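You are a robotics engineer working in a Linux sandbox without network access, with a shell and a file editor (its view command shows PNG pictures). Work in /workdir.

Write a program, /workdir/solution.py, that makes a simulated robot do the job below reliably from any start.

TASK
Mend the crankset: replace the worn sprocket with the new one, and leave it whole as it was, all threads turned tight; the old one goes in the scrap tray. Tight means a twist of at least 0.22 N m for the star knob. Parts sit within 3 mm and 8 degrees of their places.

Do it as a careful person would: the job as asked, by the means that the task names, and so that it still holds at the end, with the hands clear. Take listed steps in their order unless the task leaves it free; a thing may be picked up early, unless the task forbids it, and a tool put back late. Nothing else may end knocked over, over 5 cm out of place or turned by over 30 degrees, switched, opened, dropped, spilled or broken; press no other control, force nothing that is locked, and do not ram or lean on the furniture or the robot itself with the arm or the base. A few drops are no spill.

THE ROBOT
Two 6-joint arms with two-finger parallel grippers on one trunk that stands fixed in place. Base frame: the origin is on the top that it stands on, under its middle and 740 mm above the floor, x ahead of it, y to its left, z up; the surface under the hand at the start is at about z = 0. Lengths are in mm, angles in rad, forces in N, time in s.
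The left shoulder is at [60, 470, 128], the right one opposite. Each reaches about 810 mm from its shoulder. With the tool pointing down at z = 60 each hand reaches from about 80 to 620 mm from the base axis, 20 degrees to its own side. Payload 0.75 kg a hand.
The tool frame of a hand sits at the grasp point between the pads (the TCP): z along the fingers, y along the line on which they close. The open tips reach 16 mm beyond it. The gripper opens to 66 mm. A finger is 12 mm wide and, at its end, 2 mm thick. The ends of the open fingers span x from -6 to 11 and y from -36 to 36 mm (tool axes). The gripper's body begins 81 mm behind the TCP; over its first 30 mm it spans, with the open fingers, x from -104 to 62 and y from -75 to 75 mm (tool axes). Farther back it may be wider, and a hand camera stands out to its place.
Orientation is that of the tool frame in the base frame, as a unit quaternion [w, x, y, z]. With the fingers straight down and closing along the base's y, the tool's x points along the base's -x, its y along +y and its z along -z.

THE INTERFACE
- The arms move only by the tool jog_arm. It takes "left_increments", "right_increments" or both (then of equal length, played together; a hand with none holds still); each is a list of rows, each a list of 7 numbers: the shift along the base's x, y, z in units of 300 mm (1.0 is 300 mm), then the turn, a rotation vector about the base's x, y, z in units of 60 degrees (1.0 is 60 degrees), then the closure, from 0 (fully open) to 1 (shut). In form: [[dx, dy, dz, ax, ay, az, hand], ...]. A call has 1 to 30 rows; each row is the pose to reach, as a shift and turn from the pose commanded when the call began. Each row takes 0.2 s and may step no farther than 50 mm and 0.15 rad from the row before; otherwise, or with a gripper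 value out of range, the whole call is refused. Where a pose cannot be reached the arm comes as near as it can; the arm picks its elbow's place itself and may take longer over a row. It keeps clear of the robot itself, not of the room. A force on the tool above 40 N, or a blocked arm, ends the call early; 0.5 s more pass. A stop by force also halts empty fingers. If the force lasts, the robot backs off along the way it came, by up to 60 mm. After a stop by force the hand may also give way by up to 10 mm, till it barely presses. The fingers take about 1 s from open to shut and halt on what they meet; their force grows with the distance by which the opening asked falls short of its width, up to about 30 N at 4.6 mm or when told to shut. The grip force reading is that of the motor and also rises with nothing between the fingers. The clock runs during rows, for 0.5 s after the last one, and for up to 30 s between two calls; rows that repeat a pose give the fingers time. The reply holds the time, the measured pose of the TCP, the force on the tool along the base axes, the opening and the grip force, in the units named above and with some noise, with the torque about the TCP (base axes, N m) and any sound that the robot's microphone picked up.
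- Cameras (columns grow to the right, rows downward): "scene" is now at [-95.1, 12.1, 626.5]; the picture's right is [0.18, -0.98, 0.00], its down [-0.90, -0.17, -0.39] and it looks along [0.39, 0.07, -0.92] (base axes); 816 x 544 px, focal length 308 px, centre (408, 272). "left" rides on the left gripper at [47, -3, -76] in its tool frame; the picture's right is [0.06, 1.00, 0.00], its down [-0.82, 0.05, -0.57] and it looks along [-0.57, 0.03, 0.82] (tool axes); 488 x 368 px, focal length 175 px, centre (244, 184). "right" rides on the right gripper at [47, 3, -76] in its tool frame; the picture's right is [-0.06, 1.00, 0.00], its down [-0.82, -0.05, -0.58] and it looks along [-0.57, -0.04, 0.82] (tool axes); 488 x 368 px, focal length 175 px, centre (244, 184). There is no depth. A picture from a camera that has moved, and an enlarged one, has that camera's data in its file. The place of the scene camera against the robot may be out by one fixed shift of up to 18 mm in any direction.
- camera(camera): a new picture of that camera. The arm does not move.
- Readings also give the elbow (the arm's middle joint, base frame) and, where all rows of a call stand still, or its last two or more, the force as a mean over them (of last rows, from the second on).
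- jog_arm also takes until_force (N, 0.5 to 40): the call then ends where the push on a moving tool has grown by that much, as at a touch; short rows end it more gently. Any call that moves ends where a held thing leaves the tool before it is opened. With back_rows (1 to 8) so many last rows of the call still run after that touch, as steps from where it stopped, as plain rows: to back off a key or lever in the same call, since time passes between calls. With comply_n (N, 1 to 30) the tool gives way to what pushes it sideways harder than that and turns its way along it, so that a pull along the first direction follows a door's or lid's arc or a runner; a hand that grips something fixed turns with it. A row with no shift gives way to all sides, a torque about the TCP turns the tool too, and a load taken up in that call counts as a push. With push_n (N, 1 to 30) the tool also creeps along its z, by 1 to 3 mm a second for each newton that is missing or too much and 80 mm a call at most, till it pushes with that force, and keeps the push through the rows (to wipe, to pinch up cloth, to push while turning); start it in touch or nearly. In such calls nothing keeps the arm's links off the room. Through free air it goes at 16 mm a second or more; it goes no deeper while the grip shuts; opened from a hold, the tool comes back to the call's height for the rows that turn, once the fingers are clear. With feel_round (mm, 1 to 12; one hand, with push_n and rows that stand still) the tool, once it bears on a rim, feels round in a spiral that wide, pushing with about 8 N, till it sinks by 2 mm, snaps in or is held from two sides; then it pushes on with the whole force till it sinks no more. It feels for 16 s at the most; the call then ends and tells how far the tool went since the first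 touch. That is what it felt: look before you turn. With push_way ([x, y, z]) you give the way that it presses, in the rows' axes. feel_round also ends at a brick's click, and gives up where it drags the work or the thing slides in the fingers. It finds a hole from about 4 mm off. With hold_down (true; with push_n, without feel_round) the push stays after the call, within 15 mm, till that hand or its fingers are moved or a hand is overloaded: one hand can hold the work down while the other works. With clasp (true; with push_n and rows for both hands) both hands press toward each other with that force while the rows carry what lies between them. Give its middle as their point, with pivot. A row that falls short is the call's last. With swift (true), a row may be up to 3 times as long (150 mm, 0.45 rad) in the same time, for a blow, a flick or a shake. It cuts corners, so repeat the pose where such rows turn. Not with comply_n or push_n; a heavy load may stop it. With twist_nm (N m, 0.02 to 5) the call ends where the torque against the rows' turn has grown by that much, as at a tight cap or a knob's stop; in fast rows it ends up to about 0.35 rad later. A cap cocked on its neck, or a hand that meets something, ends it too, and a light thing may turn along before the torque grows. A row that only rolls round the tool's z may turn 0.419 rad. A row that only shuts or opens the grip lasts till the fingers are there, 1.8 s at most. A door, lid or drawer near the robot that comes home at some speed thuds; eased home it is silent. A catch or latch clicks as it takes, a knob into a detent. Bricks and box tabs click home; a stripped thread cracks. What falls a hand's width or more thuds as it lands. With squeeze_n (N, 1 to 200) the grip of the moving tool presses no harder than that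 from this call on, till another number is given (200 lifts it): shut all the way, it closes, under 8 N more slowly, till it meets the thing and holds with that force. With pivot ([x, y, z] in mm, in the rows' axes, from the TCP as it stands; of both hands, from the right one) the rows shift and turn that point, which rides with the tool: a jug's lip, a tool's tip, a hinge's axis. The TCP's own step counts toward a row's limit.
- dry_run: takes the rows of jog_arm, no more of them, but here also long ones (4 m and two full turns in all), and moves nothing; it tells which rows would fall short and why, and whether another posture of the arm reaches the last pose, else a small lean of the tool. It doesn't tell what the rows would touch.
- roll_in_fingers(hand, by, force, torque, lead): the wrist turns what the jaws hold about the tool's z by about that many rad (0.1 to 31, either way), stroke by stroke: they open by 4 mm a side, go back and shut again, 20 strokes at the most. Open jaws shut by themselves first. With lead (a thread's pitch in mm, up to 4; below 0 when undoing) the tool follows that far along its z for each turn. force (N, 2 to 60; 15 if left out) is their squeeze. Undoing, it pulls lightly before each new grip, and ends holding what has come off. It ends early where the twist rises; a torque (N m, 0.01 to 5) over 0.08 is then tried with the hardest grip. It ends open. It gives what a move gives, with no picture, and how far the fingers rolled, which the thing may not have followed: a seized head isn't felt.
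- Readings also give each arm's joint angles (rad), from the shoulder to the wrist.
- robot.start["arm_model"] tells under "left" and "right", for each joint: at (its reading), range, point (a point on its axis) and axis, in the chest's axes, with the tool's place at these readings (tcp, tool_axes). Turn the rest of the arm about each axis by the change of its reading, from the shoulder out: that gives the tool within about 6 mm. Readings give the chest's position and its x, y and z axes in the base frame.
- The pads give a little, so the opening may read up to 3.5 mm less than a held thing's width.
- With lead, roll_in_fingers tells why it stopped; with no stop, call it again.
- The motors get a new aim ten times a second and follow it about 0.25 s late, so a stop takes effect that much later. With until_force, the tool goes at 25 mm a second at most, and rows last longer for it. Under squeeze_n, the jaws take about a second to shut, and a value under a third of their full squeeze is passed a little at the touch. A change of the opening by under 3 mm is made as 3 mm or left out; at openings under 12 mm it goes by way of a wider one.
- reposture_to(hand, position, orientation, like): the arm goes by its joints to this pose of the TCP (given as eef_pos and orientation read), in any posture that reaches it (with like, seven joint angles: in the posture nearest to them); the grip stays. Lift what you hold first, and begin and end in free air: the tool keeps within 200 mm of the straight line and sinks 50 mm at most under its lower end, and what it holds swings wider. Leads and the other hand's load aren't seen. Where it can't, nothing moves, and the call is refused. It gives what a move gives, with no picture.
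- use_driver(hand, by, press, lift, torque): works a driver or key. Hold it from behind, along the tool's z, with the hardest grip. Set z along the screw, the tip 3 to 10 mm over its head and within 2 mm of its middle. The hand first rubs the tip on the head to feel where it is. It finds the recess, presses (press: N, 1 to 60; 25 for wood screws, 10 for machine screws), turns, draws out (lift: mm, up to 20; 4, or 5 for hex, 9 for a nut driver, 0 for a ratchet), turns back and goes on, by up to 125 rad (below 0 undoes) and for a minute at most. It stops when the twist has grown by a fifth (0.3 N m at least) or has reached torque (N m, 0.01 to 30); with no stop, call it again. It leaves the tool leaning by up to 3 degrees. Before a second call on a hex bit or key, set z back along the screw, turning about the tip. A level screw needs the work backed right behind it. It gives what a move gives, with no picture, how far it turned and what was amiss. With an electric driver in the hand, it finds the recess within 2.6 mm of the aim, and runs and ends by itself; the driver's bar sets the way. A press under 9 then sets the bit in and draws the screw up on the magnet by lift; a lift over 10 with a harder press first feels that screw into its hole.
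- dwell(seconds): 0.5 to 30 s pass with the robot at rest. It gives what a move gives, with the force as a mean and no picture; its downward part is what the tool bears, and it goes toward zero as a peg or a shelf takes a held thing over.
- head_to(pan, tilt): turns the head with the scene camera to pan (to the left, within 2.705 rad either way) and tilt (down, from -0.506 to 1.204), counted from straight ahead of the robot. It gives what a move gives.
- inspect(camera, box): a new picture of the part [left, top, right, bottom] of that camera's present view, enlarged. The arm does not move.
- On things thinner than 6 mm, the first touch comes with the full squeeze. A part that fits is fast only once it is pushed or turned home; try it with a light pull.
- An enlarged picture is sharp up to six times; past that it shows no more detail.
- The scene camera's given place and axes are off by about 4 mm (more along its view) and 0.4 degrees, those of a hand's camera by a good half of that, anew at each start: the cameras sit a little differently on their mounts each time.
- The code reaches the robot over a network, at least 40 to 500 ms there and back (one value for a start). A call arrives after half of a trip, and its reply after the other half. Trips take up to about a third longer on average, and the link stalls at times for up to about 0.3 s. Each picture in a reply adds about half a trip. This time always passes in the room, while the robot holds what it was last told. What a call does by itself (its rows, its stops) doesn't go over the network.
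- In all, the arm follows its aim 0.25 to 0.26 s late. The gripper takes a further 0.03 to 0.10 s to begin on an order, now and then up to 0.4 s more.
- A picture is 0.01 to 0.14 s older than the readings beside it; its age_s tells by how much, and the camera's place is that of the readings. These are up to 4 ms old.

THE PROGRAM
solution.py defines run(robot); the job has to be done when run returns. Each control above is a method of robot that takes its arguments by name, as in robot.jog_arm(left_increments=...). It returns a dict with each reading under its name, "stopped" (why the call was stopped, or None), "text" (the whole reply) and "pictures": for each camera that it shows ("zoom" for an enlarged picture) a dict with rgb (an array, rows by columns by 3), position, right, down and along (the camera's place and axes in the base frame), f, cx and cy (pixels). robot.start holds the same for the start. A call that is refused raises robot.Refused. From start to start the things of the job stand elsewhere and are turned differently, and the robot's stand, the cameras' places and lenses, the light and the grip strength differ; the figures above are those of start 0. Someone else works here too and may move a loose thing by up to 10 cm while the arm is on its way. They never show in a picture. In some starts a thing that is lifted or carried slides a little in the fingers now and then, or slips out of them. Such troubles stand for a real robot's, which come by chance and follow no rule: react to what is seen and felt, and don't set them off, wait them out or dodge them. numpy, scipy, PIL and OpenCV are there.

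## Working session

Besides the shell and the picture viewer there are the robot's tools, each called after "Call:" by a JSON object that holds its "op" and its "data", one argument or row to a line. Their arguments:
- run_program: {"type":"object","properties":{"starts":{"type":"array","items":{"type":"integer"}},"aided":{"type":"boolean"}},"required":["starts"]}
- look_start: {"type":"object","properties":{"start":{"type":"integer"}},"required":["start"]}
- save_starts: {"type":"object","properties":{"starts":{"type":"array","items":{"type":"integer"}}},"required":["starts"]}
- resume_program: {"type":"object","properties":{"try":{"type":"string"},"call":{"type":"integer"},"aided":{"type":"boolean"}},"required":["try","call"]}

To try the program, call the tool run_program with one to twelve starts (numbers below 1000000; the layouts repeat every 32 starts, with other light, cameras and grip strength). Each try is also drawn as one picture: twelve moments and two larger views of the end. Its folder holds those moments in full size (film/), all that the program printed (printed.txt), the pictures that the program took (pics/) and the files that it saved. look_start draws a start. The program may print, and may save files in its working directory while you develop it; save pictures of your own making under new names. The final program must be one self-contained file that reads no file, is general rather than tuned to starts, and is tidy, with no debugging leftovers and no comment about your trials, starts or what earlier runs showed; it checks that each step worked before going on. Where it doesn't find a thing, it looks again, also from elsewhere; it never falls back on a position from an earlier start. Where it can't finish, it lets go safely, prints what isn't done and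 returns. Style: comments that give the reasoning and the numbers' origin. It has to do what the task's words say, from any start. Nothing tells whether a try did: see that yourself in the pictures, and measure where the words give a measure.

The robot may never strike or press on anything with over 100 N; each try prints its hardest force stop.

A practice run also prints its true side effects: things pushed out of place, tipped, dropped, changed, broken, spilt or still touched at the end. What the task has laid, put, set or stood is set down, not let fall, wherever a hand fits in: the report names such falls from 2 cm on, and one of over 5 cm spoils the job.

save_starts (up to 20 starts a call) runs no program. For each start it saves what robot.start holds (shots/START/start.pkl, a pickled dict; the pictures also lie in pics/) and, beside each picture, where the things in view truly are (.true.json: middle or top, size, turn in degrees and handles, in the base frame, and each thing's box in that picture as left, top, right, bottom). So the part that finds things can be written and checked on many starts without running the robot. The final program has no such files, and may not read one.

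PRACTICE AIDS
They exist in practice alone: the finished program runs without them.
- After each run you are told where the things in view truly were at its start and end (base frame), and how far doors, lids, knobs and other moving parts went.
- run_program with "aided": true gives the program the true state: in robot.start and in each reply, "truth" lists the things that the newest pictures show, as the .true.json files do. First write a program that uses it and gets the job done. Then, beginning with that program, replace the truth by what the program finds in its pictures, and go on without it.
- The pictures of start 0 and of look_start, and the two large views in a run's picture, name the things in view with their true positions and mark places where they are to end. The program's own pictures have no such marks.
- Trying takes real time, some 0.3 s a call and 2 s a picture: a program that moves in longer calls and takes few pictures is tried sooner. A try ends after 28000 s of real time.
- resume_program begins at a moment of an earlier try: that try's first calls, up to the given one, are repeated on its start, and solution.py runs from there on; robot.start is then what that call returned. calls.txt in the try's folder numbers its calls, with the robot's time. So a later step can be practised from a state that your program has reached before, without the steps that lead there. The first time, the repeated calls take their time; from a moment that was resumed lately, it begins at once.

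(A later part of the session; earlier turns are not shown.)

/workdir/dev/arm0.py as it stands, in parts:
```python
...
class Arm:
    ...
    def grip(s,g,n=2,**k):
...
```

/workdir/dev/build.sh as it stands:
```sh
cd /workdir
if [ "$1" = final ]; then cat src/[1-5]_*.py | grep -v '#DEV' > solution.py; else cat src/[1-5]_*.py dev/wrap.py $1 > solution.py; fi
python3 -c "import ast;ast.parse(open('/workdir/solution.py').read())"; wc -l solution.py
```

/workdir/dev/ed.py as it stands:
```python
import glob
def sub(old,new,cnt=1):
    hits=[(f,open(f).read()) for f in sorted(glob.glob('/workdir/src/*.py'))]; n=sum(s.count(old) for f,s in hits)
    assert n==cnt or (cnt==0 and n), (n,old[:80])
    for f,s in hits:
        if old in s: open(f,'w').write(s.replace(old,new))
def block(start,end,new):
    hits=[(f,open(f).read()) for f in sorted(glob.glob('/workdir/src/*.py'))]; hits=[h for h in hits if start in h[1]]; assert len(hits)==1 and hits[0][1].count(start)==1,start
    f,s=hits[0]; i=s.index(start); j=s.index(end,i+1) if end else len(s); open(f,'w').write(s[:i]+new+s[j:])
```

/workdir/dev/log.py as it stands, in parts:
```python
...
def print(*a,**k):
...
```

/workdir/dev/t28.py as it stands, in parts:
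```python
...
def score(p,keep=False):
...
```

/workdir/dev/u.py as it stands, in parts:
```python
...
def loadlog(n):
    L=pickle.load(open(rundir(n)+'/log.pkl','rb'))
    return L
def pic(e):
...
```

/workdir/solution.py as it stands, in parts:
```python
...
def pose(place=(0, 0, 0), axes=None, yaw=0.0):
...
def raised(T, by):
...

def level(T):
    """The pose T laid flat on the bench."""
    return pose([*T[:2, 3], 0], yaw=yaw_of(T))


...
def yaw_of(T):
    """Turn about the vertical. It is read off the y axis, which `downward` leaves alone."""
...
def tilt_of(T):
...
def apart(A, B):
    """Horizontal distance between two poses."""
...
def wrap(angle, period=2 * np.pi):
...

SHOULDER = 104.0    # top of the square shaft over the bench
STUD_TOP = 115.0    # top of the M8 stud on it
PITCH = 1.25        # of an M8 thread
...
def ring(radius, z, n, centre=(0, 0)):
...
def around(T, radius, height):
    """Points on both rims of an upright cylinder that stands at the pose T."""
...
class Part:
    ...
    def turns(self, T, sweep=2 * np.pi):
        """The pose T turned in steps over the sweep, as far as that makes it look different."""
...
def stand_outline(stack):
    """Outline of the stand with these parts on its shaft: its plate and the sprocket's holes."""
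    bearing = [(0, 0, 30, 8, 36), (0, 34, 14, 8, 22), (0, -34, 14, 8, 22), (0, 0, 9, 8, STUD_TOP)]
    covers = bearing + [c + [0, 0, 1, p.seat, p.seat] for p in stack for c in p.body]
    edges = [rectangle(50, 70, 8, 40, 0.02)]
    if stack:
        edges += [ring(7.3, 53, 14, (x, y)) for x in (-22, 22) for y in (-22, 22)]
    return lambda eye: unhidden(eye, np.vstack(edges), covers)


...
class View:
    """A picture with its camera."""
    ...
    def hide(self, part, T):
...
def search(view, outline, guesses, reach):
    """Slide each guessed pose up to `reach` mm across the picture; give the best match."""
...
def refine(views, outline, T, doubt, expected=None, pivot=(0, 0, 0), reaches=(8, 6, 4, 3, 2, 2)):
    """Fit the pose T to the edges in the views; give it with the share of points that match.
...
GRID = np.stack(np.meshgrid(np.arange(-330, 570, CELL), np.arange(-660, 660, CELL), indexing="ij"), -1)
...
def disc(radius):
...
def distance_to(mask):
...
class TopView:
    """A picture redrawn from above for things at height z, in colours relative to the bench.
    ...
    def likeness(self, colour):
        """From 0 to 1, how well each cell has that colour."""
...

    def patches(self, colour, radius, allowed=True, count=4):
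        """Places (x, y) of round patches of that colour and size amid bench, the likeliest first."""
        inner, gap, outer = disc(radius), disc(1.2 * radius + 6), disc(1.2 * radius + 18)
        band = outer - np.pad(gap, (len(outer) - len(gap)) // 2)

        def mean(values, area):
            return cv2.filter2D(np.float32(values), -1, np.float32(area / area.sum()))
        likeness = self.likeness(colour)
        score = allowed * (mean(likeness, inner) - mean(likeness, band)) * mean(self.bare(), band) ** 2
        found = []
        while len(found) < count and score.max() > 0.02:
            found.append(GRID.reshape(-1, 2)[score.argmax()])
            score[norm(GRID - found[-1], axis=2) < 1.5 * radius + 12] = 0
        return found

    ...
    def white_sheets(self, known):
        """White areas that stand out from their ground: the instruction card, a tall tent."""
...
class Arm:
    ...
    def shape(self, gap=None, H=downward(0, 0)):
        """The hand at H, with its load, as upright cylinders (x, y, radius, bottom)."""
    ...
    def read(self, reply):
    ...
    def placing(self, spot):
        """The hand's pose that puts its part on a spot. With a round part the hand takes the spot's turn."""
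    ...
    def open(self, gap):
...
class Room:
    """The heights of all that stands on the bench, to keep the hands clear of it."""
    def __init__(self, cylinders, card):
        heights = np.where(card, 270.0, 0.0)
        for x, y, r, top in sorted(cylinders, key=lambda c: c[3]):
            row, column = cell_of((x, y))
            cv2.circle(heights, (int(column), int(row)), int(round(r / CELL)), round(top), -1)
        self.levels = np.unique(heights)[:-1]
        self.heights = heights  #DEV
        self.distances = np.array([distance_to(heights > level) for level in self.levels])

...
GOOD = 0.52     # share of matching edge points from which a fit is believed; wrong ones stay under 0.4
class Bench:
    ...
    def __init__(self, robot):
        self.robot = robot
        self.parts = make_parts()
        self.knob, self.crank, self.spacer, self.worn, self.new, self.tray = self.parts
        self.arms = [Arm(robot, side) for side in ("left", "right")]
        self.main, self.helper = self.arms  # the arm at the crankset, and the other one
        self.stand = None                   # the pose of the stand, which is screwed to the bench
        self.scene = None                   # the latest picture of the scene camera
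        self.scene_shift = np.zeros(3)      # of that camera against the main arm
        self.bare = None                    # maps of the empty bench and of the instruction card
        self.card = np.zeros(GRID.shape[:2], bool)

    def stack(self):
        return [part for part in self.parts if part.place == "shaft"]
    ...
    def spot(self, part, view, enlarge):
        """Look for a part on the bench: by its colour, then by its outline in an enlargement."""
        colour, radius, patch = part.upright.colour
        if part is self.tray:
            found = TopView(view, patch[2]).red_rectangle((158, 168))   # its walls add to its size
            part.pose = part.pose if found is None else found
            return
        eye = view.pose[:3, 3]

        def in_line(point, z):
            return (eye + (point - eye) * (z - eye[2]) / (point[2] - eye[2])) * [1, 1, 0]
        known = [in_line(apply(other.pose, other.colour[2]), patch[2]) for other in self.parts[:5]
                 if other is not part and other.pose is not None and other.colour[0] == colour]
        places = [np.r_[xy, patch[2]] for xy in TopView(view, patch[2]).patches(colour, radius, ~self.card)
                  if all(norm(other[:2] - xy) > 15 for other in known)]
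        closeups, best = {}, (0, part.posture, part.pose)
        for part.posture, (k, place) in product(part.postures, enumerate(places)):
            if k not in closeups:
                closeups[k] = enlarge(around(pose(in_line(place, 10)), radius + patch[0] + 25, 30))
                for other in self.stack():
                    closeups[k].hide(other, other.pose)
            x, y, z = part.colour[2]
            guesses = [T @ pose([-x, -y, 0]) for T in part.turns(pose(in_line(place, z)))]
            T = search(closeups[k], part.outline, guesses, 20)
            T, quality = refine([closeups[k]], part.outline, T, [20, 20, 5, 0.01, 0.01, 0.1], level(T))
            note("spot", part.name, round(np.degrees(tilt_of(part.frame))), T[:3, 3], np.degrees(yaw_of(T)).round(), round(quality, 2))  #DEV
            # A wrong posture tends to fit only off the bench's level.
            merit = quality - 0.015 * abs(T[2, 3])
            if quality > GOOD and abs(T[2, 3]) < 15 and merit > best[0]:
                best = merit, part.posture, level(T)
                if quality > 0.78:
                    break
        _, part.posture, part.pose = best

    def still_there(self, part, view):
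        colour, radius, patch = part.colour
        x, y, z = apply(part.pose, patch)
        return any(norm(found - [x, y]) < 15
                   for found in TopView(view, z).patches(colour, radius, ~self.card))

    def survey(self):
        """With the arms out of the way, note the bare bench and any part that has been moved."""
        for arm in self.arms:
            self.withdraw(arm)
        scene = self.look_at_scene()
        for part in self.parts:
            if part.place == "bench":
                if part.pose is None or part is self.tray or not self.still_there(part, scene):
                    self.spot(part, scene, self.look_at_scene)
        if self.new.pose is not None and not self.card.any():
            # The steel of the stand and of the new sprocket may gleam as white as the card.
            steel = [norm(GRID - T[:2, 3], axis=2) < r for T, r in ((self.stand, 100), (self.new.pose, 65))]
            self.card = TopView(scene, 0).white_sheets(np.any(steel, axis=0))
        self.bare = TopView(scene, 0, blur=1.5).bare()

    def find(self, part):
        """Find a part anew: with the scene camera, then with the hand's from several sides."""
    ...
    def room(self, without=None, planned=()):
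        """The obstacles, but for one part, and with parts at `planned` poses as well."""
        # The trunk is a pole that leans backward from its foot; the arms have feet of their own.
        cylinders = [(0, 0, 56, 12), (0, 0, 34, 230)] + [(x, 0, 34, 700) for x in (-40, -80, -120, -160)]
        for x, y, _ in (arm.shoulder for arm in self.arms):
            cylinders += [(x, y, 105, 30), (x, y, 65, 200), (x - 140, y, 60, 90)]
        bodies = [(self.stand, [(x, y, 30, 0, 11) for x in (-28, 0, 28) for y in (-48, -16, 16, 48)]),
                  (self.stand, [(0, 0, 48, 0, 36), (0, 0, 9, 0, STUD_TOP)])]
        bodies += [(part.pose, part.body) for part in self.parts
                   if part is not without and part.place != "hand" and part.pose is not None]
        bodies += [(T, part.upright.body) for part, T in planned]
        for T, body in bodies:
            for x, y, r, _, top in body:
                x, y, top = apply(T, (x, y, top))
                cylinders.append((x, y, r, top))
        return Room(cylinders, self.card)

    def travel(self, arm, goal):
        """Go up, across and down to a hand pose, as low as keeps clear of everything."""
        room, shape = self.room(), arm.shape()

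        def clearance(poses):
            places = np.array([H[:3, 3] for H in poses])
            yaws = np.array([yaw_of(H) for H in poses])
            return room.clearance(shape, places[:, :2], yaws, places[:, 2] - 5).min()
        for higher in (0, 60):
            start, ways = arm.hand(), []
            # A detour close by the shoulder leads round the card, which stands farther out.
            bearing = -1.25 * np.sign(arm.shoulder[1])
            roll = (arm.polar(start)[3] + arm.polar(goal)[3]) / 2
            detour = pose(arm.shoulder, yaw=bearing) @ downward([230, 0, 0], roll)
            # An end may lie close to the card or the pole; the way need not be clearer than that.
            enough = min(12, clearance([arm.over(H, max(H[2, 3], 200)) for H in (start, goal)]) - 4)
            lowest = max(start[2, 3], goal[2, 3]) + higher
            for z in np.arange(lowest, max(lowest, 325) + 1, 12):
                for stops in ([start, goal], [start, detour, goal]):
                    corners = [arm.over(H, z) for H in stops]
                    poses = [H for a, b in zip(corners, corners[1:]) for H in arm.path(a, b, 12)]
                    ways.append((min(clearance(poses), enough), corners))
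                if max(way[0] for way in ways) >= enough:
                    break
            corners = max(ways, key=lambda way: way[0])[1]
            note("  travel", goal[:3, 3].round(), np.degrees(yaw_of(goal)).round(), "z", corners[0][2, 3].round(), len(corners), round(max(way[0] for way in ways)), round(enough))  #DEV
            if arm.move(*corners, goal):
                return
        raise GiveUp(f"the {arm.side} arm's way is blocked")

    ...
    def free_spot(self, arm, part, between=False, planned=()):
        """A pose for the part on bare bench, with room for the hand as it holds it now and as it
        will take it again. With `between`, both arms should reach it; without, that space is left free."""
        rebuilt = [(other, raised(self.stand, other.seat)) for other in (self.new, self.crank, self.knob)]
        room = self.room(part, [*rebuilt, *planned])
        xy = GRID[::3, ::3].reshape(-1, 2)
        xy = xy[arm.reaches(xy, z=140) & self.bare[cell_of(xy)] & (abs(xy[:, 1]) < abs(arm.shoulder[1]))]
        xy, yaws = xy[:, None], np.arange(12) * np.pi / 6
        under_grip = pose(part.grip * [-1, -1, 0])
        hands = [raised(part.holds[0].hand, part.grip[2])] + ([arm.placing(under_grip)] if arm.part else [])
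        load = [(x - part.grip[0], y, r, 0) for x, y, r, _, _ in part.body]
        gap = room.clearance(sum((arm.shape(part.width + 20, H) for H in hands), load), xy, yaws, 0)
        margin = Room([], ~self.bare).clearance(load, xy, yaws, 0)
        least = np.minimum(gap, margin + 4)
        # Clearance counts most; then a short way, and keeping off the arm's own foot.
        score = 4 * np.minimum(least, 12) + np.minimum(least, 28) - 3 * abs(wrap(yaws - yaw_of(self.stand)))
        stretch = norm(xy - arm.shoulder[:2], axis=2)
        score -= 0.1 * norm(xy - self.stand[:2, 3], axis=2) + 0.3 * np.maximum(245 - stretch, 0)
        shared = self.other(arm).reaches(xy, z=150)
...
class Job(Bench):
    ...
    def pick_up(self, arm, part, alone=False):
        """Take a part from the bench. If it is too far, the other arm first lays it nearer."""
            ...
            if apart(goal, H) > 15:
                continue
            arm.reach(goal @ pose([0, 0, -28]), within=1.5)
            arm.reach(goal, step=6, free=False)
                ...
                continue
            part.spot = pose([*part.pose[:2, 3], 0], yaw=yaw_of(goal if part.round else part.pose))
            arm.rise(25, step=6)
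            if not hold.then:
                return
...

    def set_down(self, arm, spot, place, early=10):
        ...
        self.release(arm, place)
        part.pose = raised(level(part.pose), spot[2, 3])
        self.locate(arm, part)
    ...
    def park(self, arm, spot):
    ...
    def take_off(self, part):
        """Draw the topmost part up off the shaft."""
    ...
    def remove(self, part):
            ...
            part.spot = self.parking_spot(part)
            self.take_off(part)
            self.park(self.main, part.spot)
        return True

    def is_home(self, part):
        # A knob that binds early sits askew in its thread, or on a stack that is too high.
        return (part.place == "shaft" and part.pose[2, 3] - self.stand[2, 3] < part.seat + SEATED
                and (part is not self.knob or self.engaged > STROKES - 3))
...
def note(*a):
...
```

```bash
cd /workdir && cp -r src src_v18 && cd dev && cat > e40.py <<'E'
from ed import *
# wall and tub
sub('''        heights = np.where(card, 270.0, 0.0)
''','''        heights = np.where(card, 270.0, 0.0)
        heights[-1] = 700                   # a wall may stand just beyond the map's far edge
''')
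sub('''        self.card = np.zeros(GRID.shape[:2], bool)
''','''        self.card = np.zeros(GRID.shape[:2], bool)
        self.tubs = []                      # the grease tub as an obstacle, if it is in view
''')
sub('''            self.card = TopView(scene, 0).white_sheets(np.any(steel, axis=0))
''','''            self.card = TopView(scene, 0).white_sheets(np.any(steel, axis=0))
        lids = TopView(scene, 60).patches("yellow", 43, ~self.card, least=0.15)
        self.tubs = [(x, y, 50, 60) for x, y in lids] or self.tubs
''')
sub('''    def patches(self, colour, radius, allowed=True, count=4):
        """Places (x, y) of round patches of that colour and size amid bench, the likeliest first."""''',
'''    def patches(self, colour, radius, allowed=True, least=0.02):
        """Up to four places (x, y) of round patches of that colour amid bench, the likeliest first."""''')
sub("while len(found) < count and score.max() > 0.02:","while len(found) < 4 and score.max() > least:")
sub("        return Room(cylinders, self.card)","        return Room(cylinders + self.tubs, self.card)")
# travel
sub('''            # An end may lie close to the card or the pole; the way need not be clearer than that.
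''','''            # An end may lie close to the card or the pole. The way need not be clearer than that,
            # but if that leaves no margin at all it has to pass over everything else.
''')
sub("lowest = max(start[2, 3], goal[2, 3]) + higher","lowest = max(start[2, 3], goal[2, 3], 200 * (enough < 3)) + higher")
# free_spot
sub('''        hands = [raised(part.holds[0].hand, part.grip[2])] + ([arm.placing(under_grip)] if arm.part else [])
''','''        now = arm.placing(under_grip) if arm.part else raised(part.holds[0].hand, part.grip[2])
        again = min(part.holds, key=lambda hold: hold.cost + 2 * abs(wrap(yaw_of(hold.hand) - yaw_of(now))))
        hands = [now, raised(again.hand, part.grip[2])]
''')
# floor
block('''        closeups, best = {}, (0, part.posture, part.pose)''','''    def still_there''','''        closeups, best = {}, (0, part.posture, part.pose)
        for part.posture, (k, place), floor in product(part.postures, enumerate(places), (0, DISC)):
            x, y, z = part.colour[2]
            foot = raised(pose(in_line(place, floor + z)), floor)
            if floor and not (self.stack() and 25 < apart(foot, self.stand) < 55):
                continue
            if (k, floor) not in closeups:
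                closeups[k, floor] = enlarge(around(pose(in_line(place, 10)), radius + patch[0] + 25, 30))
                for other in [] if floor else self.stack():
                    closeups[k, floor].hide(other, other.pose)
            closeup = closeups[k, floor]
            T = search(closeup, part.outline, [T @ pose([-x, -y, 0]) for T in part.turns(foot)], 20)
            T, quality = refine([closeup], part.outline, T, [20, 20, 5, 0.01, 0.01, 0.1], level(T, floor))
            note("spot", part.name, round(np.degrees(tilt_of(part.frame))), T[:3, 3], np.degrees(yaw_of(T)).round(), round(quality, 2))  #DEV
            off_level = abs(T[2, 3] - floor)    # a wrong posture tends to fit only at a wrong height
            merit = quality - 0.015 * off_level + 0.1 * (floor > 0)
            if quality > GOOD and off_level < 15 and merit > best[0]:
                best = merit, part.posture, level(T, floor)
                if quality > 0.78:
                    break
        _, part.posture, part.pose = best

''')
sub("enumerate(places), (0, DISC)):","enumerate(places), (DISC, 0)):")
sub("merit = quality - 0.015 * off_level + 0.1 * (floor > 0)","merit = quality - 0.015 * off_level")
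sub('''        """Look for a part on the bench: by its colour, then by its outline in an enlargement."""''',
'''        """Look for a loose part: by its colour, then by its outline in an enlargement.
        One that has slipped may lie in any posture, also on the mounted sprocket's disc."""''')
sub('''def level(T):
    """The pose T laid flat on the bench."""
    return pose([*T[:2, 3], 0], yaw=yaw_of(T))''','''def level(T, z=0):
    """The pose T laid flat at height z."""
    return pose([*T[:2, 3], z], yaw=yaw_of(T))''')
sub("part.pose = raised(level(part.pose), spot[2, 3])","part.pose = level(part.pose, spot[2, 3])")
sub('''SHOULDER = 104.0    # top of the square shaft over the bench
''','''DISC = 53.0         # top of the mounted sprocket's disc over the bench
SHOULDER = 104.0    # top of the square shaft
''')
sub("ring(7.3, 53, 14, (x, y))","ring(7.3, DISC, 14, (x, y))")
sub('''            part.spot = pose([*part.pose[:2, 3], 0], yaw=yaw_of(goal if part.round else part.pose))
''','''            if part.pose[2, 3] < DISC / 2:
                part.spot = pose([*part.pose[:2, 3], 0], yaw=yaw_of(goal if part.round else part.pose))
''')
sub('''            self.take_off(part)
            self.park(self.main, part.spot)
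        return True
''','''            self.take_off(part)
        elif part.pose[2, 3] > DISC / 2:    # it has fallen onto the sprocket
            self.pick_up(self.main, part)
        if part.place == "hand":
            self.park(self.main, part.spot)
        return True
''')
E
python3 e40.py && bash build.sh dev/x_slip.py && cat > t31.py <<'E'
from u import *
exec(open('/workdir/solution.py').read())
for d in sorted(glob.glob('/workdir/runs/01[3468]_*')):
    L=pickle.load(open(d+'/log.pkl','rb'))
    i=[k for k,e in enumerate(L) if e[0]=='camera' and e[1].get('camera')=='scene']
    o=[]
    for k in i[1:3]+i[-1:]:
        v=View(pic(L[k])); o.append([tuple(map(int,x)) for x in TopView(v,60).patches('yellow',43,least=.15)])
    print(d[-9:],*o,end=' | ')
E
python3 t31.py | sed 's/, /,/g'
```

```text
1862 solution.py
3_start10 [(183,282)] [(180,291)] [(180,288)] | 3_start11 [(225,234)] [(225,234)] [(225,234)] | 3_start12 [(513,-510),(57,-267)] [(513,-513),(57,-267)] [(513,-513),(63,-264)] | 3_start13 [(-246,474),(243,228)] [(-243,471),(243,228)] [(-243,471),(243,228)] | 3_start14 [(120,276)] [(120,276)] [(120,273)] | 3_start15 [(522,-534),(66,-276)] [(522,-534)] [(522,-534),(72,-273)] | 3_start16 [(-258,483),(234,240)] [(-258,483),(234,240)] [(-258,483),(234,234)] | 3_start17 [(513,-525),(63,-270)] [(513,-525),(63,-270)] [(513,-525),(66,-267)] | 3_start18 [(183,282)] [(180,291)] [(180,288)] | 3_start19 [(171,288)] [(168,291)] [] | 3_start21 [(510,-423)] [(510,-423)] [(510,-423),(66,-165)] | 3_start25 [(123,228)] [(129,216)] [(123,228)] | 4_start19 [(168,288)] [(168,288)] [] | 4_start20 [(-216,420),(285,183)] [(-213,420),(285,183)] [(-216,420),(285,183)] | 4_start21 [(510,-423)] [(510,-423)] [(510,-423),(66,-168)] | 4_start22 [(180,168)] [(180,168)] [(180,177)] | 4_start23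 [(165,279)] [(165,279)] [(168,279)] | 4_start24 [(129,285)] [(129,285)] [(114,270)] | 4_start26 [(186,294)] [(186,294)] [(186,288)] | 4_start27 [] [] [(108,168)] | 4_start28 [(177,222)] [(177,222)] [] | 4_start29 [(282,288)] [(282,288)] [(279,279)] | 4_start30 [(519,-525),(60,-273)] [(519,-525),(60,-273)] [(519,-525)] | 4_start31 [(183,279)] [(183,282)] [(180,288)] | 6_start19 [(168,288)] [(168,288)] [(168,285)] | 6_start28 [(177,222)] [(177,222)] [(177,222)] | 6_start29 [(282,285)] [(282,285)] [(282,282)] | 6_start30 [(519,-525),(60,-273)] [(519,-525),(60,-273)] [(519,-525),(69,-270)] | 8_start34 [(168,291)] [(168,291)] [(168,288)] | 8_start36 [(-237,456),(231,225)] [(-231,459),(231,225)] [(-240,447),(-66,258)] | 8_start37 [(237,294)] [(237,294)] [(237,294)] | 8_start38 [(228,231)] [(228,231)] [(231,228)] | 8_start39 [(234,177)] [(234,177)] [(234,171)] | 8_start40 [(516,-513)] [(516,-513)] [(516,-513),(51,-261)] | 
```

```bash
cd /workdir/dev && cat > e41.py <<'E'
from ed import *
sub('''        lids = TopView(scene, 60).patches("yellow", 43, ~self.card, least=0.15)
        self.tubs = [(x, y, 50, 60) for x, y in lids] or self.tubs
''','''        # Only the grease tub, 86 mm wide and 60 high, shows yellow over more than the handle's width.
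        lid = distance_to(TopView(scene, 60).likeness("yellow") == 0) > 30
        if lid.any():
            self.tubs = [(*GRID[lid].mean(0), 52, 60)]
''')
sub("def patches(self, colour, radius, allowed=True, least=0.02):","def patches(self, colour, radius, allowed=True):")
sub("score.max() > least:","score.max() > 0.02:")
E
python3 e41.py && bash build.sh dev/x_slip.py && cat > t31.py <<'E'
from u import *
exec(open('/workdir/solution.py').read())
for d in sorted(glob.glob('/workdir/runs/01[3468]_*')):
    L=pickle.load(open(d+'/log.pkl','rb'))
    i=[k for k,e in enumerate(L) if e[0]=='camera' and e[1].get('camera')=='scene']
    o=[]
    for k in i[1:2]+i[-1:]:
        v=View(pic(L[k])); D=distance_to(TopView(v, 60).likeness("yellow") == 0); near=norm(GRID-[130,0],axis=2)<400
        o.append((int(D[near].max()),int(D[~near].max()))+(tuple(map(int,GRID[D>30].mean(0))) if (D>30).any() and k==i[1] else ()))
    print(d[-2:],*o,end=' | ')
E
python3 t31.py | sed 's/, /,/g'
```

```text
1864 solution.py
10 (14,15) (14,14) | 11 (14,16) (14,16) | 12 (14,43,518,-514) (14,43) | 13 (13,42,-254,466) (14,42) | 14 (14,12) (14,12) | 15 (14,44,533,-536) (14,44) | 16 (14,36,-265,475) (14,36) | 17 (14,43,523,-520) (14,43) | 18 (14,16) (14,18) | 19 (13,14) (12,14) | 21 (15,43,513,-423) (15,43) | 25 (14,14) (14,13) | 19 (14,14) (12,15) | 20 (14,43,-216,429) (14,43) | 21 (15,43,513,-423) (15,43) | 22 (14,4) (14,3) | 23 (14,19) (14,21) | 24 (14,16) (14,18) | 26 (14,18) (14,18) | 27 (13,4) (14,4) | 28 (14,19) (12,17) | 29 (14,23) (14,23) | 30 (15,44,528,-527) (15,44) | 31 (14,13) (14,17) | 19 (14,14) (13,14) | 28 (14,18) (14,18) | 29 (14,23) (14,23) | 30 (15,44,528,-527) (15,43) | 34 (14,15) (14,14) | 36 (14,27) (12,24) | 37 (14,22) (14,22) | 38 (14,19) (14,19) | 39 (14,17) (13,15) | 40 (15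,43,520,-514) (15,43) | 
```

Call:
{"op": "run_program", "data": {
  "starts": [36,37,40,41,42,43,44,47],
  "aided": true
}}

```text
start 36: the program ran to its end; ended at 953 s after 511 calls; force stops 6, the hardest at 50 N; side effects: cd knob is still touched; picture: runs/019_start36/film.png
truly, at the start (base frame, mm): new sprocket middle [165.0, 46.0, 11.0], turned -145.0 degrees; shaft spacer middle [100.0, 190.0, 80.0], turned 90.0 degrees; crank arm middle [148.0, 190.0, 122.0], turned 0.0 degrees; star knob middle [100.0, 190.0, 119.0], turned 90.0 degrees; worn sprocket middle [100.0, 190.0, 61.0], turned 90.0 degrees; scrap tray top [120.0, -210.0, 4.0], turned 90.0 degrees; scrap tray middle [120.0, -210.0, 16.0], turned 90.0 degrees
truly, at the end (base frame, mm): new sprocket middle [100.0, 190.0, 61.0], turned 180.0 degrees; shaft spacer middle [100.0, 190.0, 80.0], turned -180.0 degrees; crank arm middle [150.0, 191.0, 119.0], turned 0.0 degrees; star knob middle [27.0, 105.0, 203.0], turned 99.0 degrees; worn sprocket middle [114.0, -63.0, 11.0], turned 91.0 degrees; scrap tray top [120.0, -210.0, 4.0], turned 90.0 degrees; leaflet middle [-245.0, 0.0, 133.0], turned 83.0 degrees; scrap tray middle [120.0, -210.0, 16.0], turned 90.0 degrees
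Stopped: the left arm's way is blocked. Not done: fit the star knob; scrap the worn sprocket.
The left hand could not be cleared: GiveUp("the left arm's way is blocked")
calls 512 time 953.3 cpu 22

start 37: the program ran to its end; ended at 1100 s after 646 calls; force stops 0; side effects: none; picture: runs/019_start37/film.png
truly, at the start (base frame, mm): new sprocket middle [194.0, 68.0, 11.0], turned 98.0 degrees; shaft spacer middle [100.0, 240.0, 80.0], turned 90.0 degrees; crank arm middle [148.0, 240.0, 122.0], turned 0.0 degrees; star knob middle [100.0, 240.0, 119.0], turned 90.0 degrees; worn sprocket middle [100.0, 240.0, 61.0], turned 90.0 degrees; scrap tray top [120.0, -160.0, 4.0], turned 90.0 degrees
truly, at the end (base frame, mm): new sprocket middle [100.0, 240.0, 61.0], turned 90.0 degrees; shaft spacer middle [100.0, 240.0, 80.0], turned 90.0 degrees; crank arm middle [148.0, 239.0, 122.0], turned -2.0 degrees; star knob middle [100.0, 240.0, 119.0], turned -151.0 degrees; worn sprocket middle [118.0, -161.0, 15.0], turned 90.0 degrees; scrap tray top [120.0, -160.0, 4.0], turned 90.0 degrees
The new sprocket is on, the star knob is tight and the worn one is in the tray.
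calls 647 time 1100.2 cpu 40

start 40: the program ran to its end; ended at 2303 s after 929 calls; force stops 0; side effects: cd knob on the floor; picture: runs/019_start40/film.png
truly, at the start (base frame, mm): new sprocket middle [149.0, -34.0, 11.0], turned -82.0 degrees; shaft spacer middle [150.0, -240.0, 80.0], turned -90.0 degrees; crank arm middle [102.0, -240.0, 122.0], turned -180.0 degrees; star knob middle [150.0, -240.0, 119.0], turned -90.0 degrees; worn sprocket middle [150.0, -240.0, 61.0], turned -90.0 degrees; scrap tray top [130.0, 160.0, 4.0], turned -90.0 degrees; sealed grease tub middle [520.0, -520.0, 30.0], turned -103.0 degrees
truly, at the end (base frame, mm): new sprocket middle [150.0, -240.0, 61.0], turned -89.0 degrees; shaft spacer middle [150.0, -240.0, 80.0], turned 0.0 degrees; crank arm middle [100.0, -240.0, 119.0], turned 180.0 degrees; worn sprocket middle [303.0, -270.0, 11.0], turned -90.0 degrees; scrap tray top [130.0, 160.0, 4.0], turned -90.0 degrees; sealed grease tub middle [520.0, -520.0, 30.0], turned -103.0 degrees
Stopped: the star knob was not found lying where it can be taken. Not done: fit the star knob; scrap the worn sprocket.
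calls 930 time 2303.0 cpu 902

start 41: the program ran to its end; ended at 414 s after 222 calls; force stops 0; side effects: cd crank on the floor; picture: runs/019_start41/film.png
truly, at the start (base frame, mm): new sprocket middle [154.0, 240.0, 11.0], turned -67.0 degrees; shaft spacer middle [0.0, 190.0, 80.0], turned 90.0 degrees; crank arm middle [48.0, 190.0, 122.0], turned 0.0 degrees; star knob middle [0.0, 190.0, 119.0], turned 90.0 degrees; worn sprocket middle [0.0, 190.0, 61.0], turned 90.0 degrees; scrap tray top [20.0, -210.0, 4.0], turned 90.0 degrees
truly, at the end (base frame, mm): new sprocket middle [154.0, 240.0, 11.0], turned -67.0 degrees; shaft spacer middle [0.0, 190.0, 80.0], turned 90.0 degrees; star knob middle [196.0, 134.0, 14.0], turned 97.0 degrees; worn sprocket middle [0.0, 190.0, 61.0], turned 90.0 degrees; scrap tray top [20.0, -210.0, 4.0], turned 90.0 degrees
Stopped: the crank was not found lying where it can be taken. Not done: remove the crank; remove the spacer; remove the worn sprocket; fit the new sprocket; fit the spacer; fit the crank; fit the star knob; scrap the worn sprocket.
calls 223 time 413.6 cpu 42

start 42: the program ran to its end; ended at 1088 s after 630 calls; force stops 0; side effects: none; picture: runs/019_start42/film.png
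truly, at the start (base frame, mm): new sprocket middle [159.0, 72.0, 11.0], turned 16.0 degrees; shaft spacer middle [50.0, 240.0, 80.0], turned 90.0 degrees; crank arm middle [98.0, 240.0, 122.0], turned 0.0 degrees; star knob middle [50.0, 240.0, 119.0], turned 90.0 degrees; worn sprocket middle [50.0, 240.0, 61.0], turned 90.0 degrees; scrap tray top [70.0, -160.0, 4.0], turned 90.0 degrees
truly, at the end (base frame, mm): new sprocket middle [50.0, 240.0, 61.0], turned 1.0 degrees; shaft spacer middle [50.0, 240.0, 80.0], turned -179.0 degrees; crank arm middle [98.0, 240.0, 122.0], turned -1.0 degrees; star knob middle [50.0, 240.0, 119.0], turned 151.0 degrees; worn sprocket middle [68.0, -163.0, 15.0], turned 90.0 degrees; scrap tray top [70.0, -159.0, 4.0], turned 90.0 degrees
The new sprocket is on, the star knob is tight and the worn one is in the tray.
calls 631 time 1088.2 cpu 24

start 43: the program ran to its end; ended at 1093 s after 660 calls; force stops 0; side effects: none; picture: runs/019_start43/film.png
truly, at the start (base frame, mm): new sprocket middle [256.0, 109.0, 11.0], turned -153.0 degrees; shaft spacer middle [100.0, 190.0, 80.0], turned 90.0 degrees; crank arm middle [148.0, 190.0, 122.0], turned 0.0 degrees; star knob middle [100.0, 190.0, 119.0], turned 90.0 degrees; worn sprocket middle [100.0, 190.0, 61.0], turned 90.0 degrees; scrap tray top [120.0, -210.0, 4.0], turned 90.0 degrees; scrap tray middle [120.0, -210.0, 16.0], turned 90.0 degrees
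truly, at the end (base frame, mm): new sprocket middle [100.0, 190.0, 61.0], turned -90.0 degrees; shaft spacer middle [100.0, 190.0, 80.0], turned 180.0 degrees; crank arm middle [148.0, 189.0, 122.0], turned -2.0 degrees; star knob middle [100.0, 190.0, 119.0], turned -140.0 degrees; worn sprocket middle [119.0, -210.0, 15.0], turned 165.0 degrees; scrap tray top [120.0, -209.0, 4.0], turned 90.0 degrees; scrap tray middle [120.0, -209.0, 16.0], turned 90.0 degrees
The new sprocket is on, the star knob is tight and the worn one is in the tray.
calls 661 time 1093.0 cpu 53

start 44: the program ran to its end; ended at 1253 s after 682 calls; force stops 0; side effects: none; picture: runs/019_start44/film.png
truly, at the start (base frame, mm): new sprocket middle [210.0, -30.0, 11.0], turned -37.0 degrees; shaft spacer middle [150.0, -240.0, 80.0], turned -90.0 degrees; crank arm middle [102.0, -240.0, 122.0], turned -180.0 degrees; star knob middle [150.0, -240.0, 119.0], turned -90.0 degrees; worn sprocket middle [150.0, -240.0, 61.0], turned -90.0 degrees; scrap tray top [130.0, 160.0, 4.0], turned -90.0 degrees; leaflet middle [439.0, -108.0, 133.0], turned -99.0 degrees; sealed grease tub middle [520.0, -520.0, 30.0], turned -103.0 degrees
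truly, at the end (base frame, mm): new sprocket middle [150.0, -240.0, 61.0], turned 0.0 degrees; shaft spacer middle [150.0, -240.0, 80.0], turned -90.0 degrees; crank arm middle [102.0, -239.0, 122.0], turned 179.0 degrees; star knob middle [150.0, -240.0, 119.0], turned -43.0 degrees; worn sprocket middle [129.0, 162.0, 15.0], turned -3.0 degrees; scrap tray top [130.0, 160.0, 4.0], turned -90.0 degrees; sealed grease tub middle [520.0, -520.0, 30.0], turned -103.0 degrees
The new sprocket is on, the star knob is tight and the worn one is in the tray.
calls 683 time 1253.2 cpu 31

start 47: the program ran to its end; ended at 429 s after 200 calls; force stops 0; side effects: none; picture: runs/019_start47/film.png
truly, at the start (base frame, mm): new sprocket middle [23.0, -168.0, 11.0], turned -89.0 degrees; shaft spacer middle [150.0, -240.0, 80.0], turned -90.0 degrees; crank arm middle [102.0, -240.0, 122.0], turned -180.0 degrees; star knob middle [150.0, -240.0, 119.0], turned -90.0 degrees; worn sprocket middle [150.0, -240.0, 61.0], turned -90.0 degrees; scrap tray top [130.0, 160.0, 4.0], turned -90.0 degrees
truly, at the end (base frame, mm): new sprocket middle [23.0, -168.0, 11.0], turned -89.0 degrees; shaft spacer middle [150.0, -240.0, 80.0], turned -90.0 degrees; crank arm middle [100.0, -240.0, 119.0], turned 180.0 degrees; star knob middle [622.0, -185.0, 21.0], turned 143.0 degrees; worn sprocket middle [150.0, -240.0, 61.0], turned -90.0 degrees; scrap tray top [130.0, 160.0, 4.0], turned -90.0 degrees; sealed grease tub middle [520.0, -520.0, 30.0], turned -103.0 degrees
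Stopped: the star knob was not found lying where it can be taken. Not done: remove the star knob; remove the crank; remove the spacer; remove the worn sprocket; fit the new sprocket; fit the spacer; fit the crank; fit the star knob; scrap the worn sprocket.
calls 201 time 428.6 cpu 131
```

```bash
cd /workdir/dev && python3 s.py 19 36 40 41 47 | grep -v "== \|SOUND" | cut -c1-125
```

```text
## 019_start36
   142 INJECT knob [219.7 276.8 13.8]
   150 reach 5 [1.2 -0.1 5.9 -0.5 -0.1 -0] [-3 4 19]
   151 EARLY [220.4 275.7 12.8]
   159 grip knob [-2.4 2.3 -6 -0 0 -0.7] [2.2 1.1 27.9] 0.34 40.3 T[-28, 181, 25.0],97,0
   159 grip knob [1.4 -0.7 -12 0 -0.3 1.5] [-2.6 0.4 33.8] 0.97 40.3 T[-28, 181, 25.0],97,0
   197 INJECT crank [-121.1 257.8 89.1]
   199 LOST crank [-72.6 257.8 107.5]
   209 spot crank 0 [-155.8 257.8 -2.7] 0.0 0.86
   229 INJECT spacer [116.8 195.2 129.1]
   231 LOST spacer [117.1 196.2 148.4]
   241 shaft spacer [-0.1 0.7 20.2 0.1 -0.4 1.5] 0.26 T[172, 149, 9.0],-176,180
   244 spot spacer 0 [170.6 145.5 -1.7] 4.0 0.91
   266 reach 3 [0.3 -0.8 -5 -0.2 -0.3 -0.1] [1 -8 -3]
   349 grasp 0 0.0 room 2.0
   349 travel [-106 258 69] 0.0 z 200.0 2 -5 -5
   359 travel [147 186 154] -1.0 z 154.0 2 4 4
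   360 INJECT crank [-157.9 257.6 71.4]
   362 LOST crank [-108.3 256.7 90.7]
   364 travel [295 470 315] 128.0 z 315.0 2 -7 -7
   372 spot crank 0 [-176.4 242.6 -3.3] -12.0 0.87
   373 grasp 0 0.0 room -26.0
   373 travel [-128 232 69] -12.0 z 319.0 2 -30 -30
   384 travel [147 186 155] -0.0 z 200.0 2 -30 -30
   424 INJECT knob [81.6 180.5 137.8]
   426 LOST knob [83 180.7 158.5]
   436 shaft knob [-1.1 -2.5 -9.5 0.4 -0 -9.6] 0.22
   439 spot knob 180 [30.7 97.5 -0.4] 19.0 0.97
   451 grasp ODD 40 0 room -28.0
   453 STOPPED stopped in row 23 (left hand): the force on the tool passed its limit at 40 N (the readings are from after the
   457 STOPPED stopped in row 6 (left hand): the force on the tool passed its limit at 49 N (the readings are from after the 
   458 STOPPED stopped in row 9 (left hand): the force on the tool passed its limit at 50 N (the readings are from after the 
   471 grasp ODD 40 0 room -20.0
   482 reach 5 [3.1 -0.3 -3.6 1.1 -0.1 -0.8] [2 2 2]
   488 STOPPED stopped in row 2 (left hand): the force on the tool passed its limit at 48 N (the readings are from after the 
   488 reach 4 [0.7 3.1 5.1 0.7 -0.1 -0.6] [-2 4 5]
   503 STOPPED stopped in row 13 (left hand): the force on the tool passed its limit at 42 N (the readings are from after the
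   507 STOPPED stopped in row 14 (left hand): the force on the tool passed its limit at 40 N (the readings are from after the
   507 travel [11 99 42] -160.0 z 200.0 3 -6 -6
   510 STOPPED None ["left hand out of reach, approached as far as the arm can: row 23 (row 23: the arm would meet the robot'
   510 travel [11 99 42] -160.0 z 260.0 2 -7 -7
   511 STOPPED None ["left hand out of reach, approached as far as the arm can: row 26 (row 26: the arm would meet the robot'
## 019_start40
   137 INJECT knob [289.8 -381.8 132.8]
   139 LOST knob [289.7 -382.2 153.8]
   151 spot knob 0 [288.1 -387.4 -0.7] -4.0 1.0
   174 INJECT crank [46.9 -175 19.3]
   176 LOST crank [2.6 -149.5 37.6]
   186 spot crank 0 [47.3 -175.3 3.7] 149.0 0.85
   206 INJECT spacer [140.8 -196.4 125.6]
   208 LOST spacer [140.8 -195.5 145.6]
   217 shaft spacer [3.6 -0.3 2 0.4 0.2 -0.9] 0.35 T[154, -154, 13.0],-165,90
   222 spot spacer 90 [148.2 -149 -3.8] 104.0 1.0
   290 grasp ODD 40 0 room -8.0
   302 INJECT spacer [149.5 -151.5 119.3]
   304 LOST spacer [146.5 -142.1 131.3]
   315 spot spacer 90 [142.8 -137.5 -4.9] 105.0 0.93
   316 grasp ODD 40 0 room 3.0
   446 INJECT knob [143.1 -235.1 118.3]
   448 LOST knob [142.1 -235.1 139.2]
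   457 shaft knob [0.7 -0.2 -1.7 0.4 2.9 -4.2] 0.19 T[-2126, 3214, -719.0],108,90
   469 spot knob 90 [72.9 97.3 0.7] -91.0 0.45
   487 spot knob 90 [66.3 87.8 1.1] 70.0 0.32
   495 spot knob 90 [188.4 95.3 -0.5] -8.0 0.67
   499 grasp ODD 40 0 room -40.0
   500 travel [188 95 140] -8.0 z 278.0 2 -32 -32
   509 sighting 0.42
   511 sighting 0.28
   513 sighting 0.33
   515 sighting 0.27
   517 grasp ODD 40 0 room -40.0
   517 travel [220 91 60] -8.0 z 200.0 2 -32 -32
   518 travel [295 470 315] 59.0 z 315.0 2 -32 -32
   543 spot knob 90 [71.8 98.6 0.2] -93.0 0.47
   550 spot knob 90 [66.8 91.7 -3.2] 22.0 0.34
   558 spot knob 180 [177.7 103.6 -1.8] 23.0 0.54
   561 grasp ODD 40 0 room -20.0
   562 travel [177 96 140] -97.0 z 318.0 2 -21 -21
   570 sighting 0.23
   572 sighting 0.33
   574 sighting 0.32
   576 sighting 0.38
   577 grasp ODD 0 14 room 3.0
   577 travel [178 104 70] -157.0 z 200.0 2 -21 -21
   578 travel [295 470 315] -85.0 z 315.0 2 4 4
   586 spot knob 57 [190 225.9 0.2] 1.0 0.47
   611 spot knob 90 [67 90.4 -2] 24.0 0.34
   619 spot knob 90 [188.1 95.7 -1.1] -9.0 0.6
   620 grasp ODD 0 14 room -13.0
   621 travel [188 96 140] 171.0 z 318.0 2 -11 -11
   629 sighting 0.5
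   631 sighting 0.31
   633 sighting 0.33
   635 sighting 0.33
   636 grasp ODD 0 14 room -13.0
   636 travel [188 96 71] 171.0 z 200.0 2 -11 -11
   637 travel [295 470 315] -117.0 z 315.0 2 -8 -8
   651 spot knob 57 [192 109.3 -0.4] 0.0 0.51
   670 spot knob 90 [67.6 89.9 -1.5] 24.0 0.34
   678 spot knob 180 [177.6 102.3 -1.2] 23.0 0.55
   679 grasp ODD 0 14 room 5.0
   680 travel [178 102 140] -157.0 z 319.0 2 4 4
   688 sighting 0.3
   690 sighting 0.3
   692 sighting 0.31
   694 sighting 0.36
   695 grasp ODD 0 14 room 5.0
   695 travel [178 102 70] -157.0 z 79.0 2 4 4
   696 travel [295 470 315] -85.0 z 315.0 2 4 4
   704 spot knob 57 [192.2 108.6 -1.2] 1.0 0.52
   729 spot knob 90 [66.7 86.1 2.8] 69.0 0.36
   737 spot knob 90 [187.1 94.8 -1.5] -13.0 0.59
   738 grasp ODD 0 14 room -13.0
   739 travel [187 95 140] 167.0 z 320.0 2 -8 -8
   747 sighting 0.51
   749 sighting 0.28
   751 sighting 0.35
   753 sighting 0.2
   754 grasp ODD 0 14 room -13.0
   754 travel [187 95 71] 167.0 z 200.0 2 -8 -8
   755 travel [295 470 315] -122.0 z 315.0 2 -8 -8
   763 spot knob 57 [191 224.4 -1.6] 1.0 0.45
   788 spot knob 90 [66.5 87.2 1.4] 69.0 0.3
   796 spot knob 90 [176 88.2 -1.5] -96.0 0.64
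   797 grasp ODD 40 0 room -14.0
   798 travel [176 88 140] -96.0 z 319.0 2 -18 -18
   806 sighting 0.27
   808 sighting 0.34
   810 sighting 0.29
   812 sighting 0.41
   813 grasp ODD 40 0 room -14.0
   813 travel [173 56 60] -96.0 z 200.0 2 -18 -18
   814 travel [295 470 315] -22.0 z 315.0 2 -12 -12
   840 spot knob 57 [190.4 107.3 0.2] -2.0 0.48
   847 spot knob 57 [63.2 95.3 -3.7] 55.0 0.33
   855 spot knob 90 [188.6 95.6 -1.3] -7.0 0.57
   856 grasp ODD 0 14 room -13.0
   857 travel [189 96 140] 173.0 z 321.0 2 -11 -11
   865 sighting 0.52
   867 sighting 0.48
   869 sighting 0.43
   871 sighting 0.49
   872 grasp ODD 0 14 room -22.0
   872 travel [220 91 71] 174.0 z 200.0 2 -26 -26
   873 travel [295 470 315] -119.0 z 315.0 2 -26 -26
   899 spot knob 57 [73.8 236.5 -0.1] 93.0 0.48
   906 spot knob 57 [69.6 84.1 -3.8] 89.0 0.34
   914 spot knob 90 [188.4 94.8 -0.8] -9.0 0.51
   921 spot knob 90 [173.4 246.2 -2.5] 174.0 0.51
   928 spot knob 90 [68.1 91.3 -2.8] 26.0 0.44
## 019_start41
   175 INJECT crank [-2.3 188.2 127.5]
   177 LOST crank [47.9 188.4 147.3]
   187 shaft crank [-1.7 -0.6 16.2 2.9 -4.1 15.8] 0.41 T[-198, 502, -727.0],-28,88
   195 spot crank 0 [-305.1 127.6 0.1] 6.0 0.41
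   213 spot crank 0 [-303.4 123.6 -0.8] 4.0 0.34
   217 spot crank 88 [-200.5 142.9 -1.4] 76.0 0.3
## 019_start47
   136 INJECT knob [162.4 -241.6 135.9]
   138 LOST knob [163.3 -242.4 156.8]
   147 shaft knob [-2.6 -1.6 10.1 3.4 -6.7 -2.6] 0.17 T[622, -185, 21.0],143,90
   159 spot knob 57 [202.5 104.7 -0.7] -2.0 0.47
   177 spot knob 90 [80.3 85.7 1.6] 67.0 0.37
   185 spot knob 90 [187.7 85.1 -2] -96.0 0.51
   192 spot knob 90 [189.5 226.5 -3.3] -130.0 0.48
   199 spot knob 180 [70.9 202.6 -1.9] -28.0 0.41
```

View /workdir/runs/019_start36/film.png

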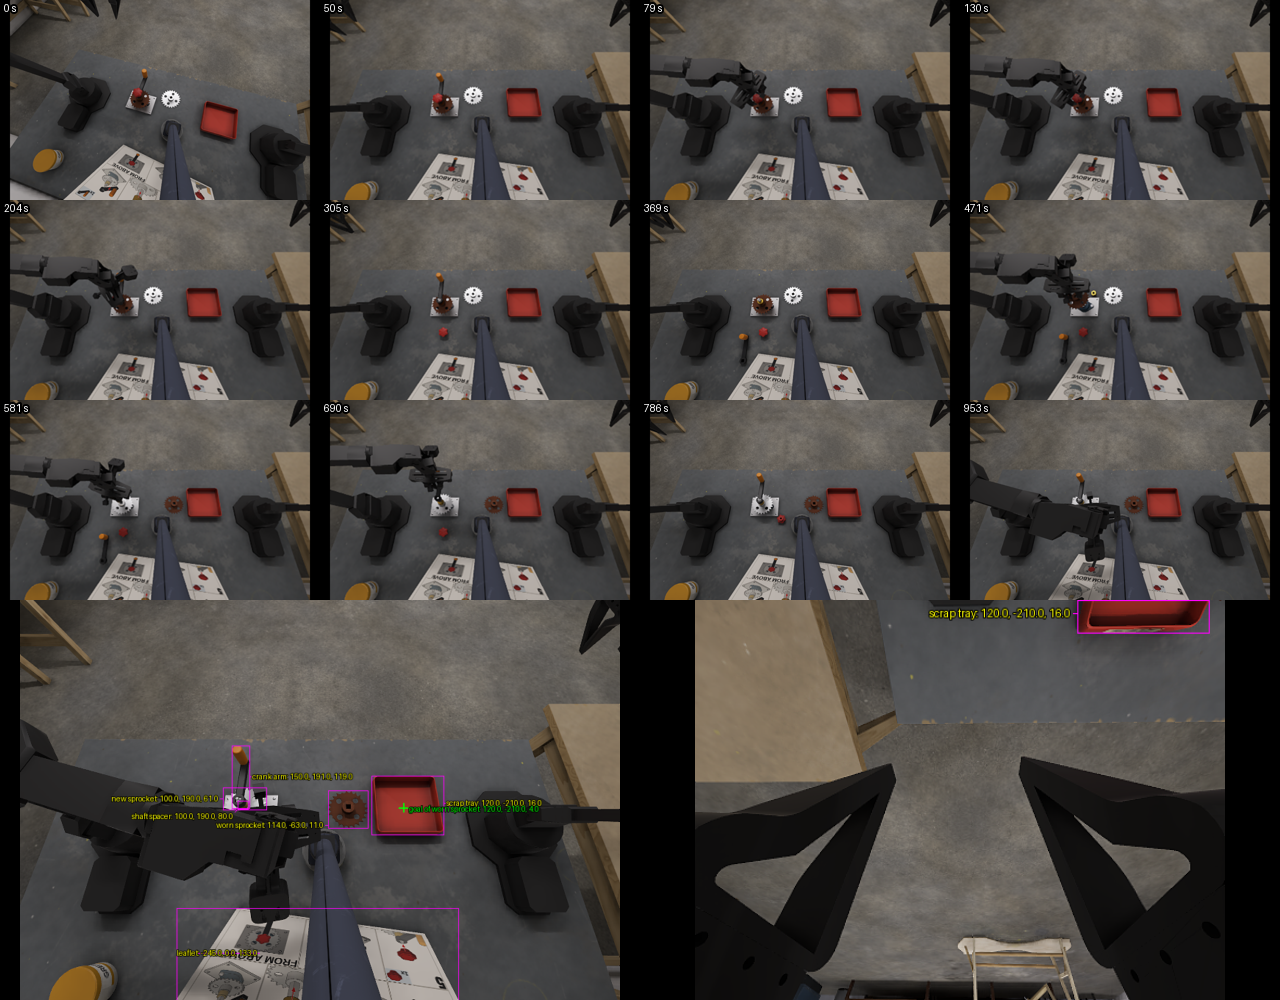

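```bash
cd /workdir/dev && python3 - <<'E'
from u import *
L=loadlog('19_36')
for i in list(range(440,452))+[500,501,502]:
    if L[i][0]=='dry_run': print(i,L[i][2]['text'][:210].replace('\n',' ').replace('the arm would meet','MEET'))
E
```

```text
440 left hand would fall short: row 12 (row 12: MEET the robot's body; short by 14.0 mm and 0.0 rad; no clear posture reaches the last pose from here; it does with the tool turned by [-0.262, -0.052, 
441 left hand would fall short: row 12 (row 12: MEET the robot's body; short by 14.0 mm and 0.0 rad; no clear posture reaches the last pose from here; it does with the tool turned by [-0.262, -0.052, 
442 left hand would fall short: row 7, 8, 9, 10, 11, 12 (row 7: joint 6 at its end (1 is at the shoulder); short by 34.0 mm and 2.531 rad; no clear posture reaches the last pose from here; it does with the tool tur
443 left hand would fall short: row 7, 8, 9, 10, 11, 12 (row 7: joint 6 at its end (1 is at the shoulder); short by 34.0 mm and 2.531 rad; no clear posture reaches the last pose from here; it does with the tool tur
444 left hand would fall short: row 6, 7, 8, 9, 10, 11, 12 (row 6: joint 6 at its end (1 is at the shoulder); short by 29.0 mm and 2.234 rad; another posture of the arm reaches the last pose)
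445 left hand would fall short: row 6, 7, 8, 9, 10, 11, 12 (row 6: joint 6 at its end (1 is at the shoulder); short by 29.0 mm and 2.217 rad; no clear posture reaches the last pose from here; it does with the tool 
446 left hand would fall short: row 6, 7, 8, 9, 10, 11, 12 (row 6: joint 6 at its end (1 is at the shoulder); short by 29.0 mm and 2.217 rad; no clear posture reaches the last pose from here; it does with the tool 
447 left hand would fall short: row 12 (row 12: MEET the robot's body; short by 12.0 mm and 0.0 rad; no clear posture reaches the last pose from here; it does with the tool turned by [-0.175, 0.192, 0
448 left hand would fall short: row 12 (row 12: MEET the robot's body; short by 12.0 mm and 0.0 rad; no clear posture reaches the last pose from here; it does with the tool turned by [-0.175, 0.192, 0
449 left hand would fall short: row 7, 8, 9, 10, 11, 12 (row 7: joint 6 at its end (1 is at the shoulder); short by 35.0 mm and 2.548 rad; no clear posture reaches the last pose from here)
450 left hand would fall short: row 12 (row 12: MEET the robot's body; short by 59.0 mm and 0.227 rad; no clear posture reaches the last pose from here; it does with the tool turned by [-0.279, 0.297,
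451 every row is in reach
```

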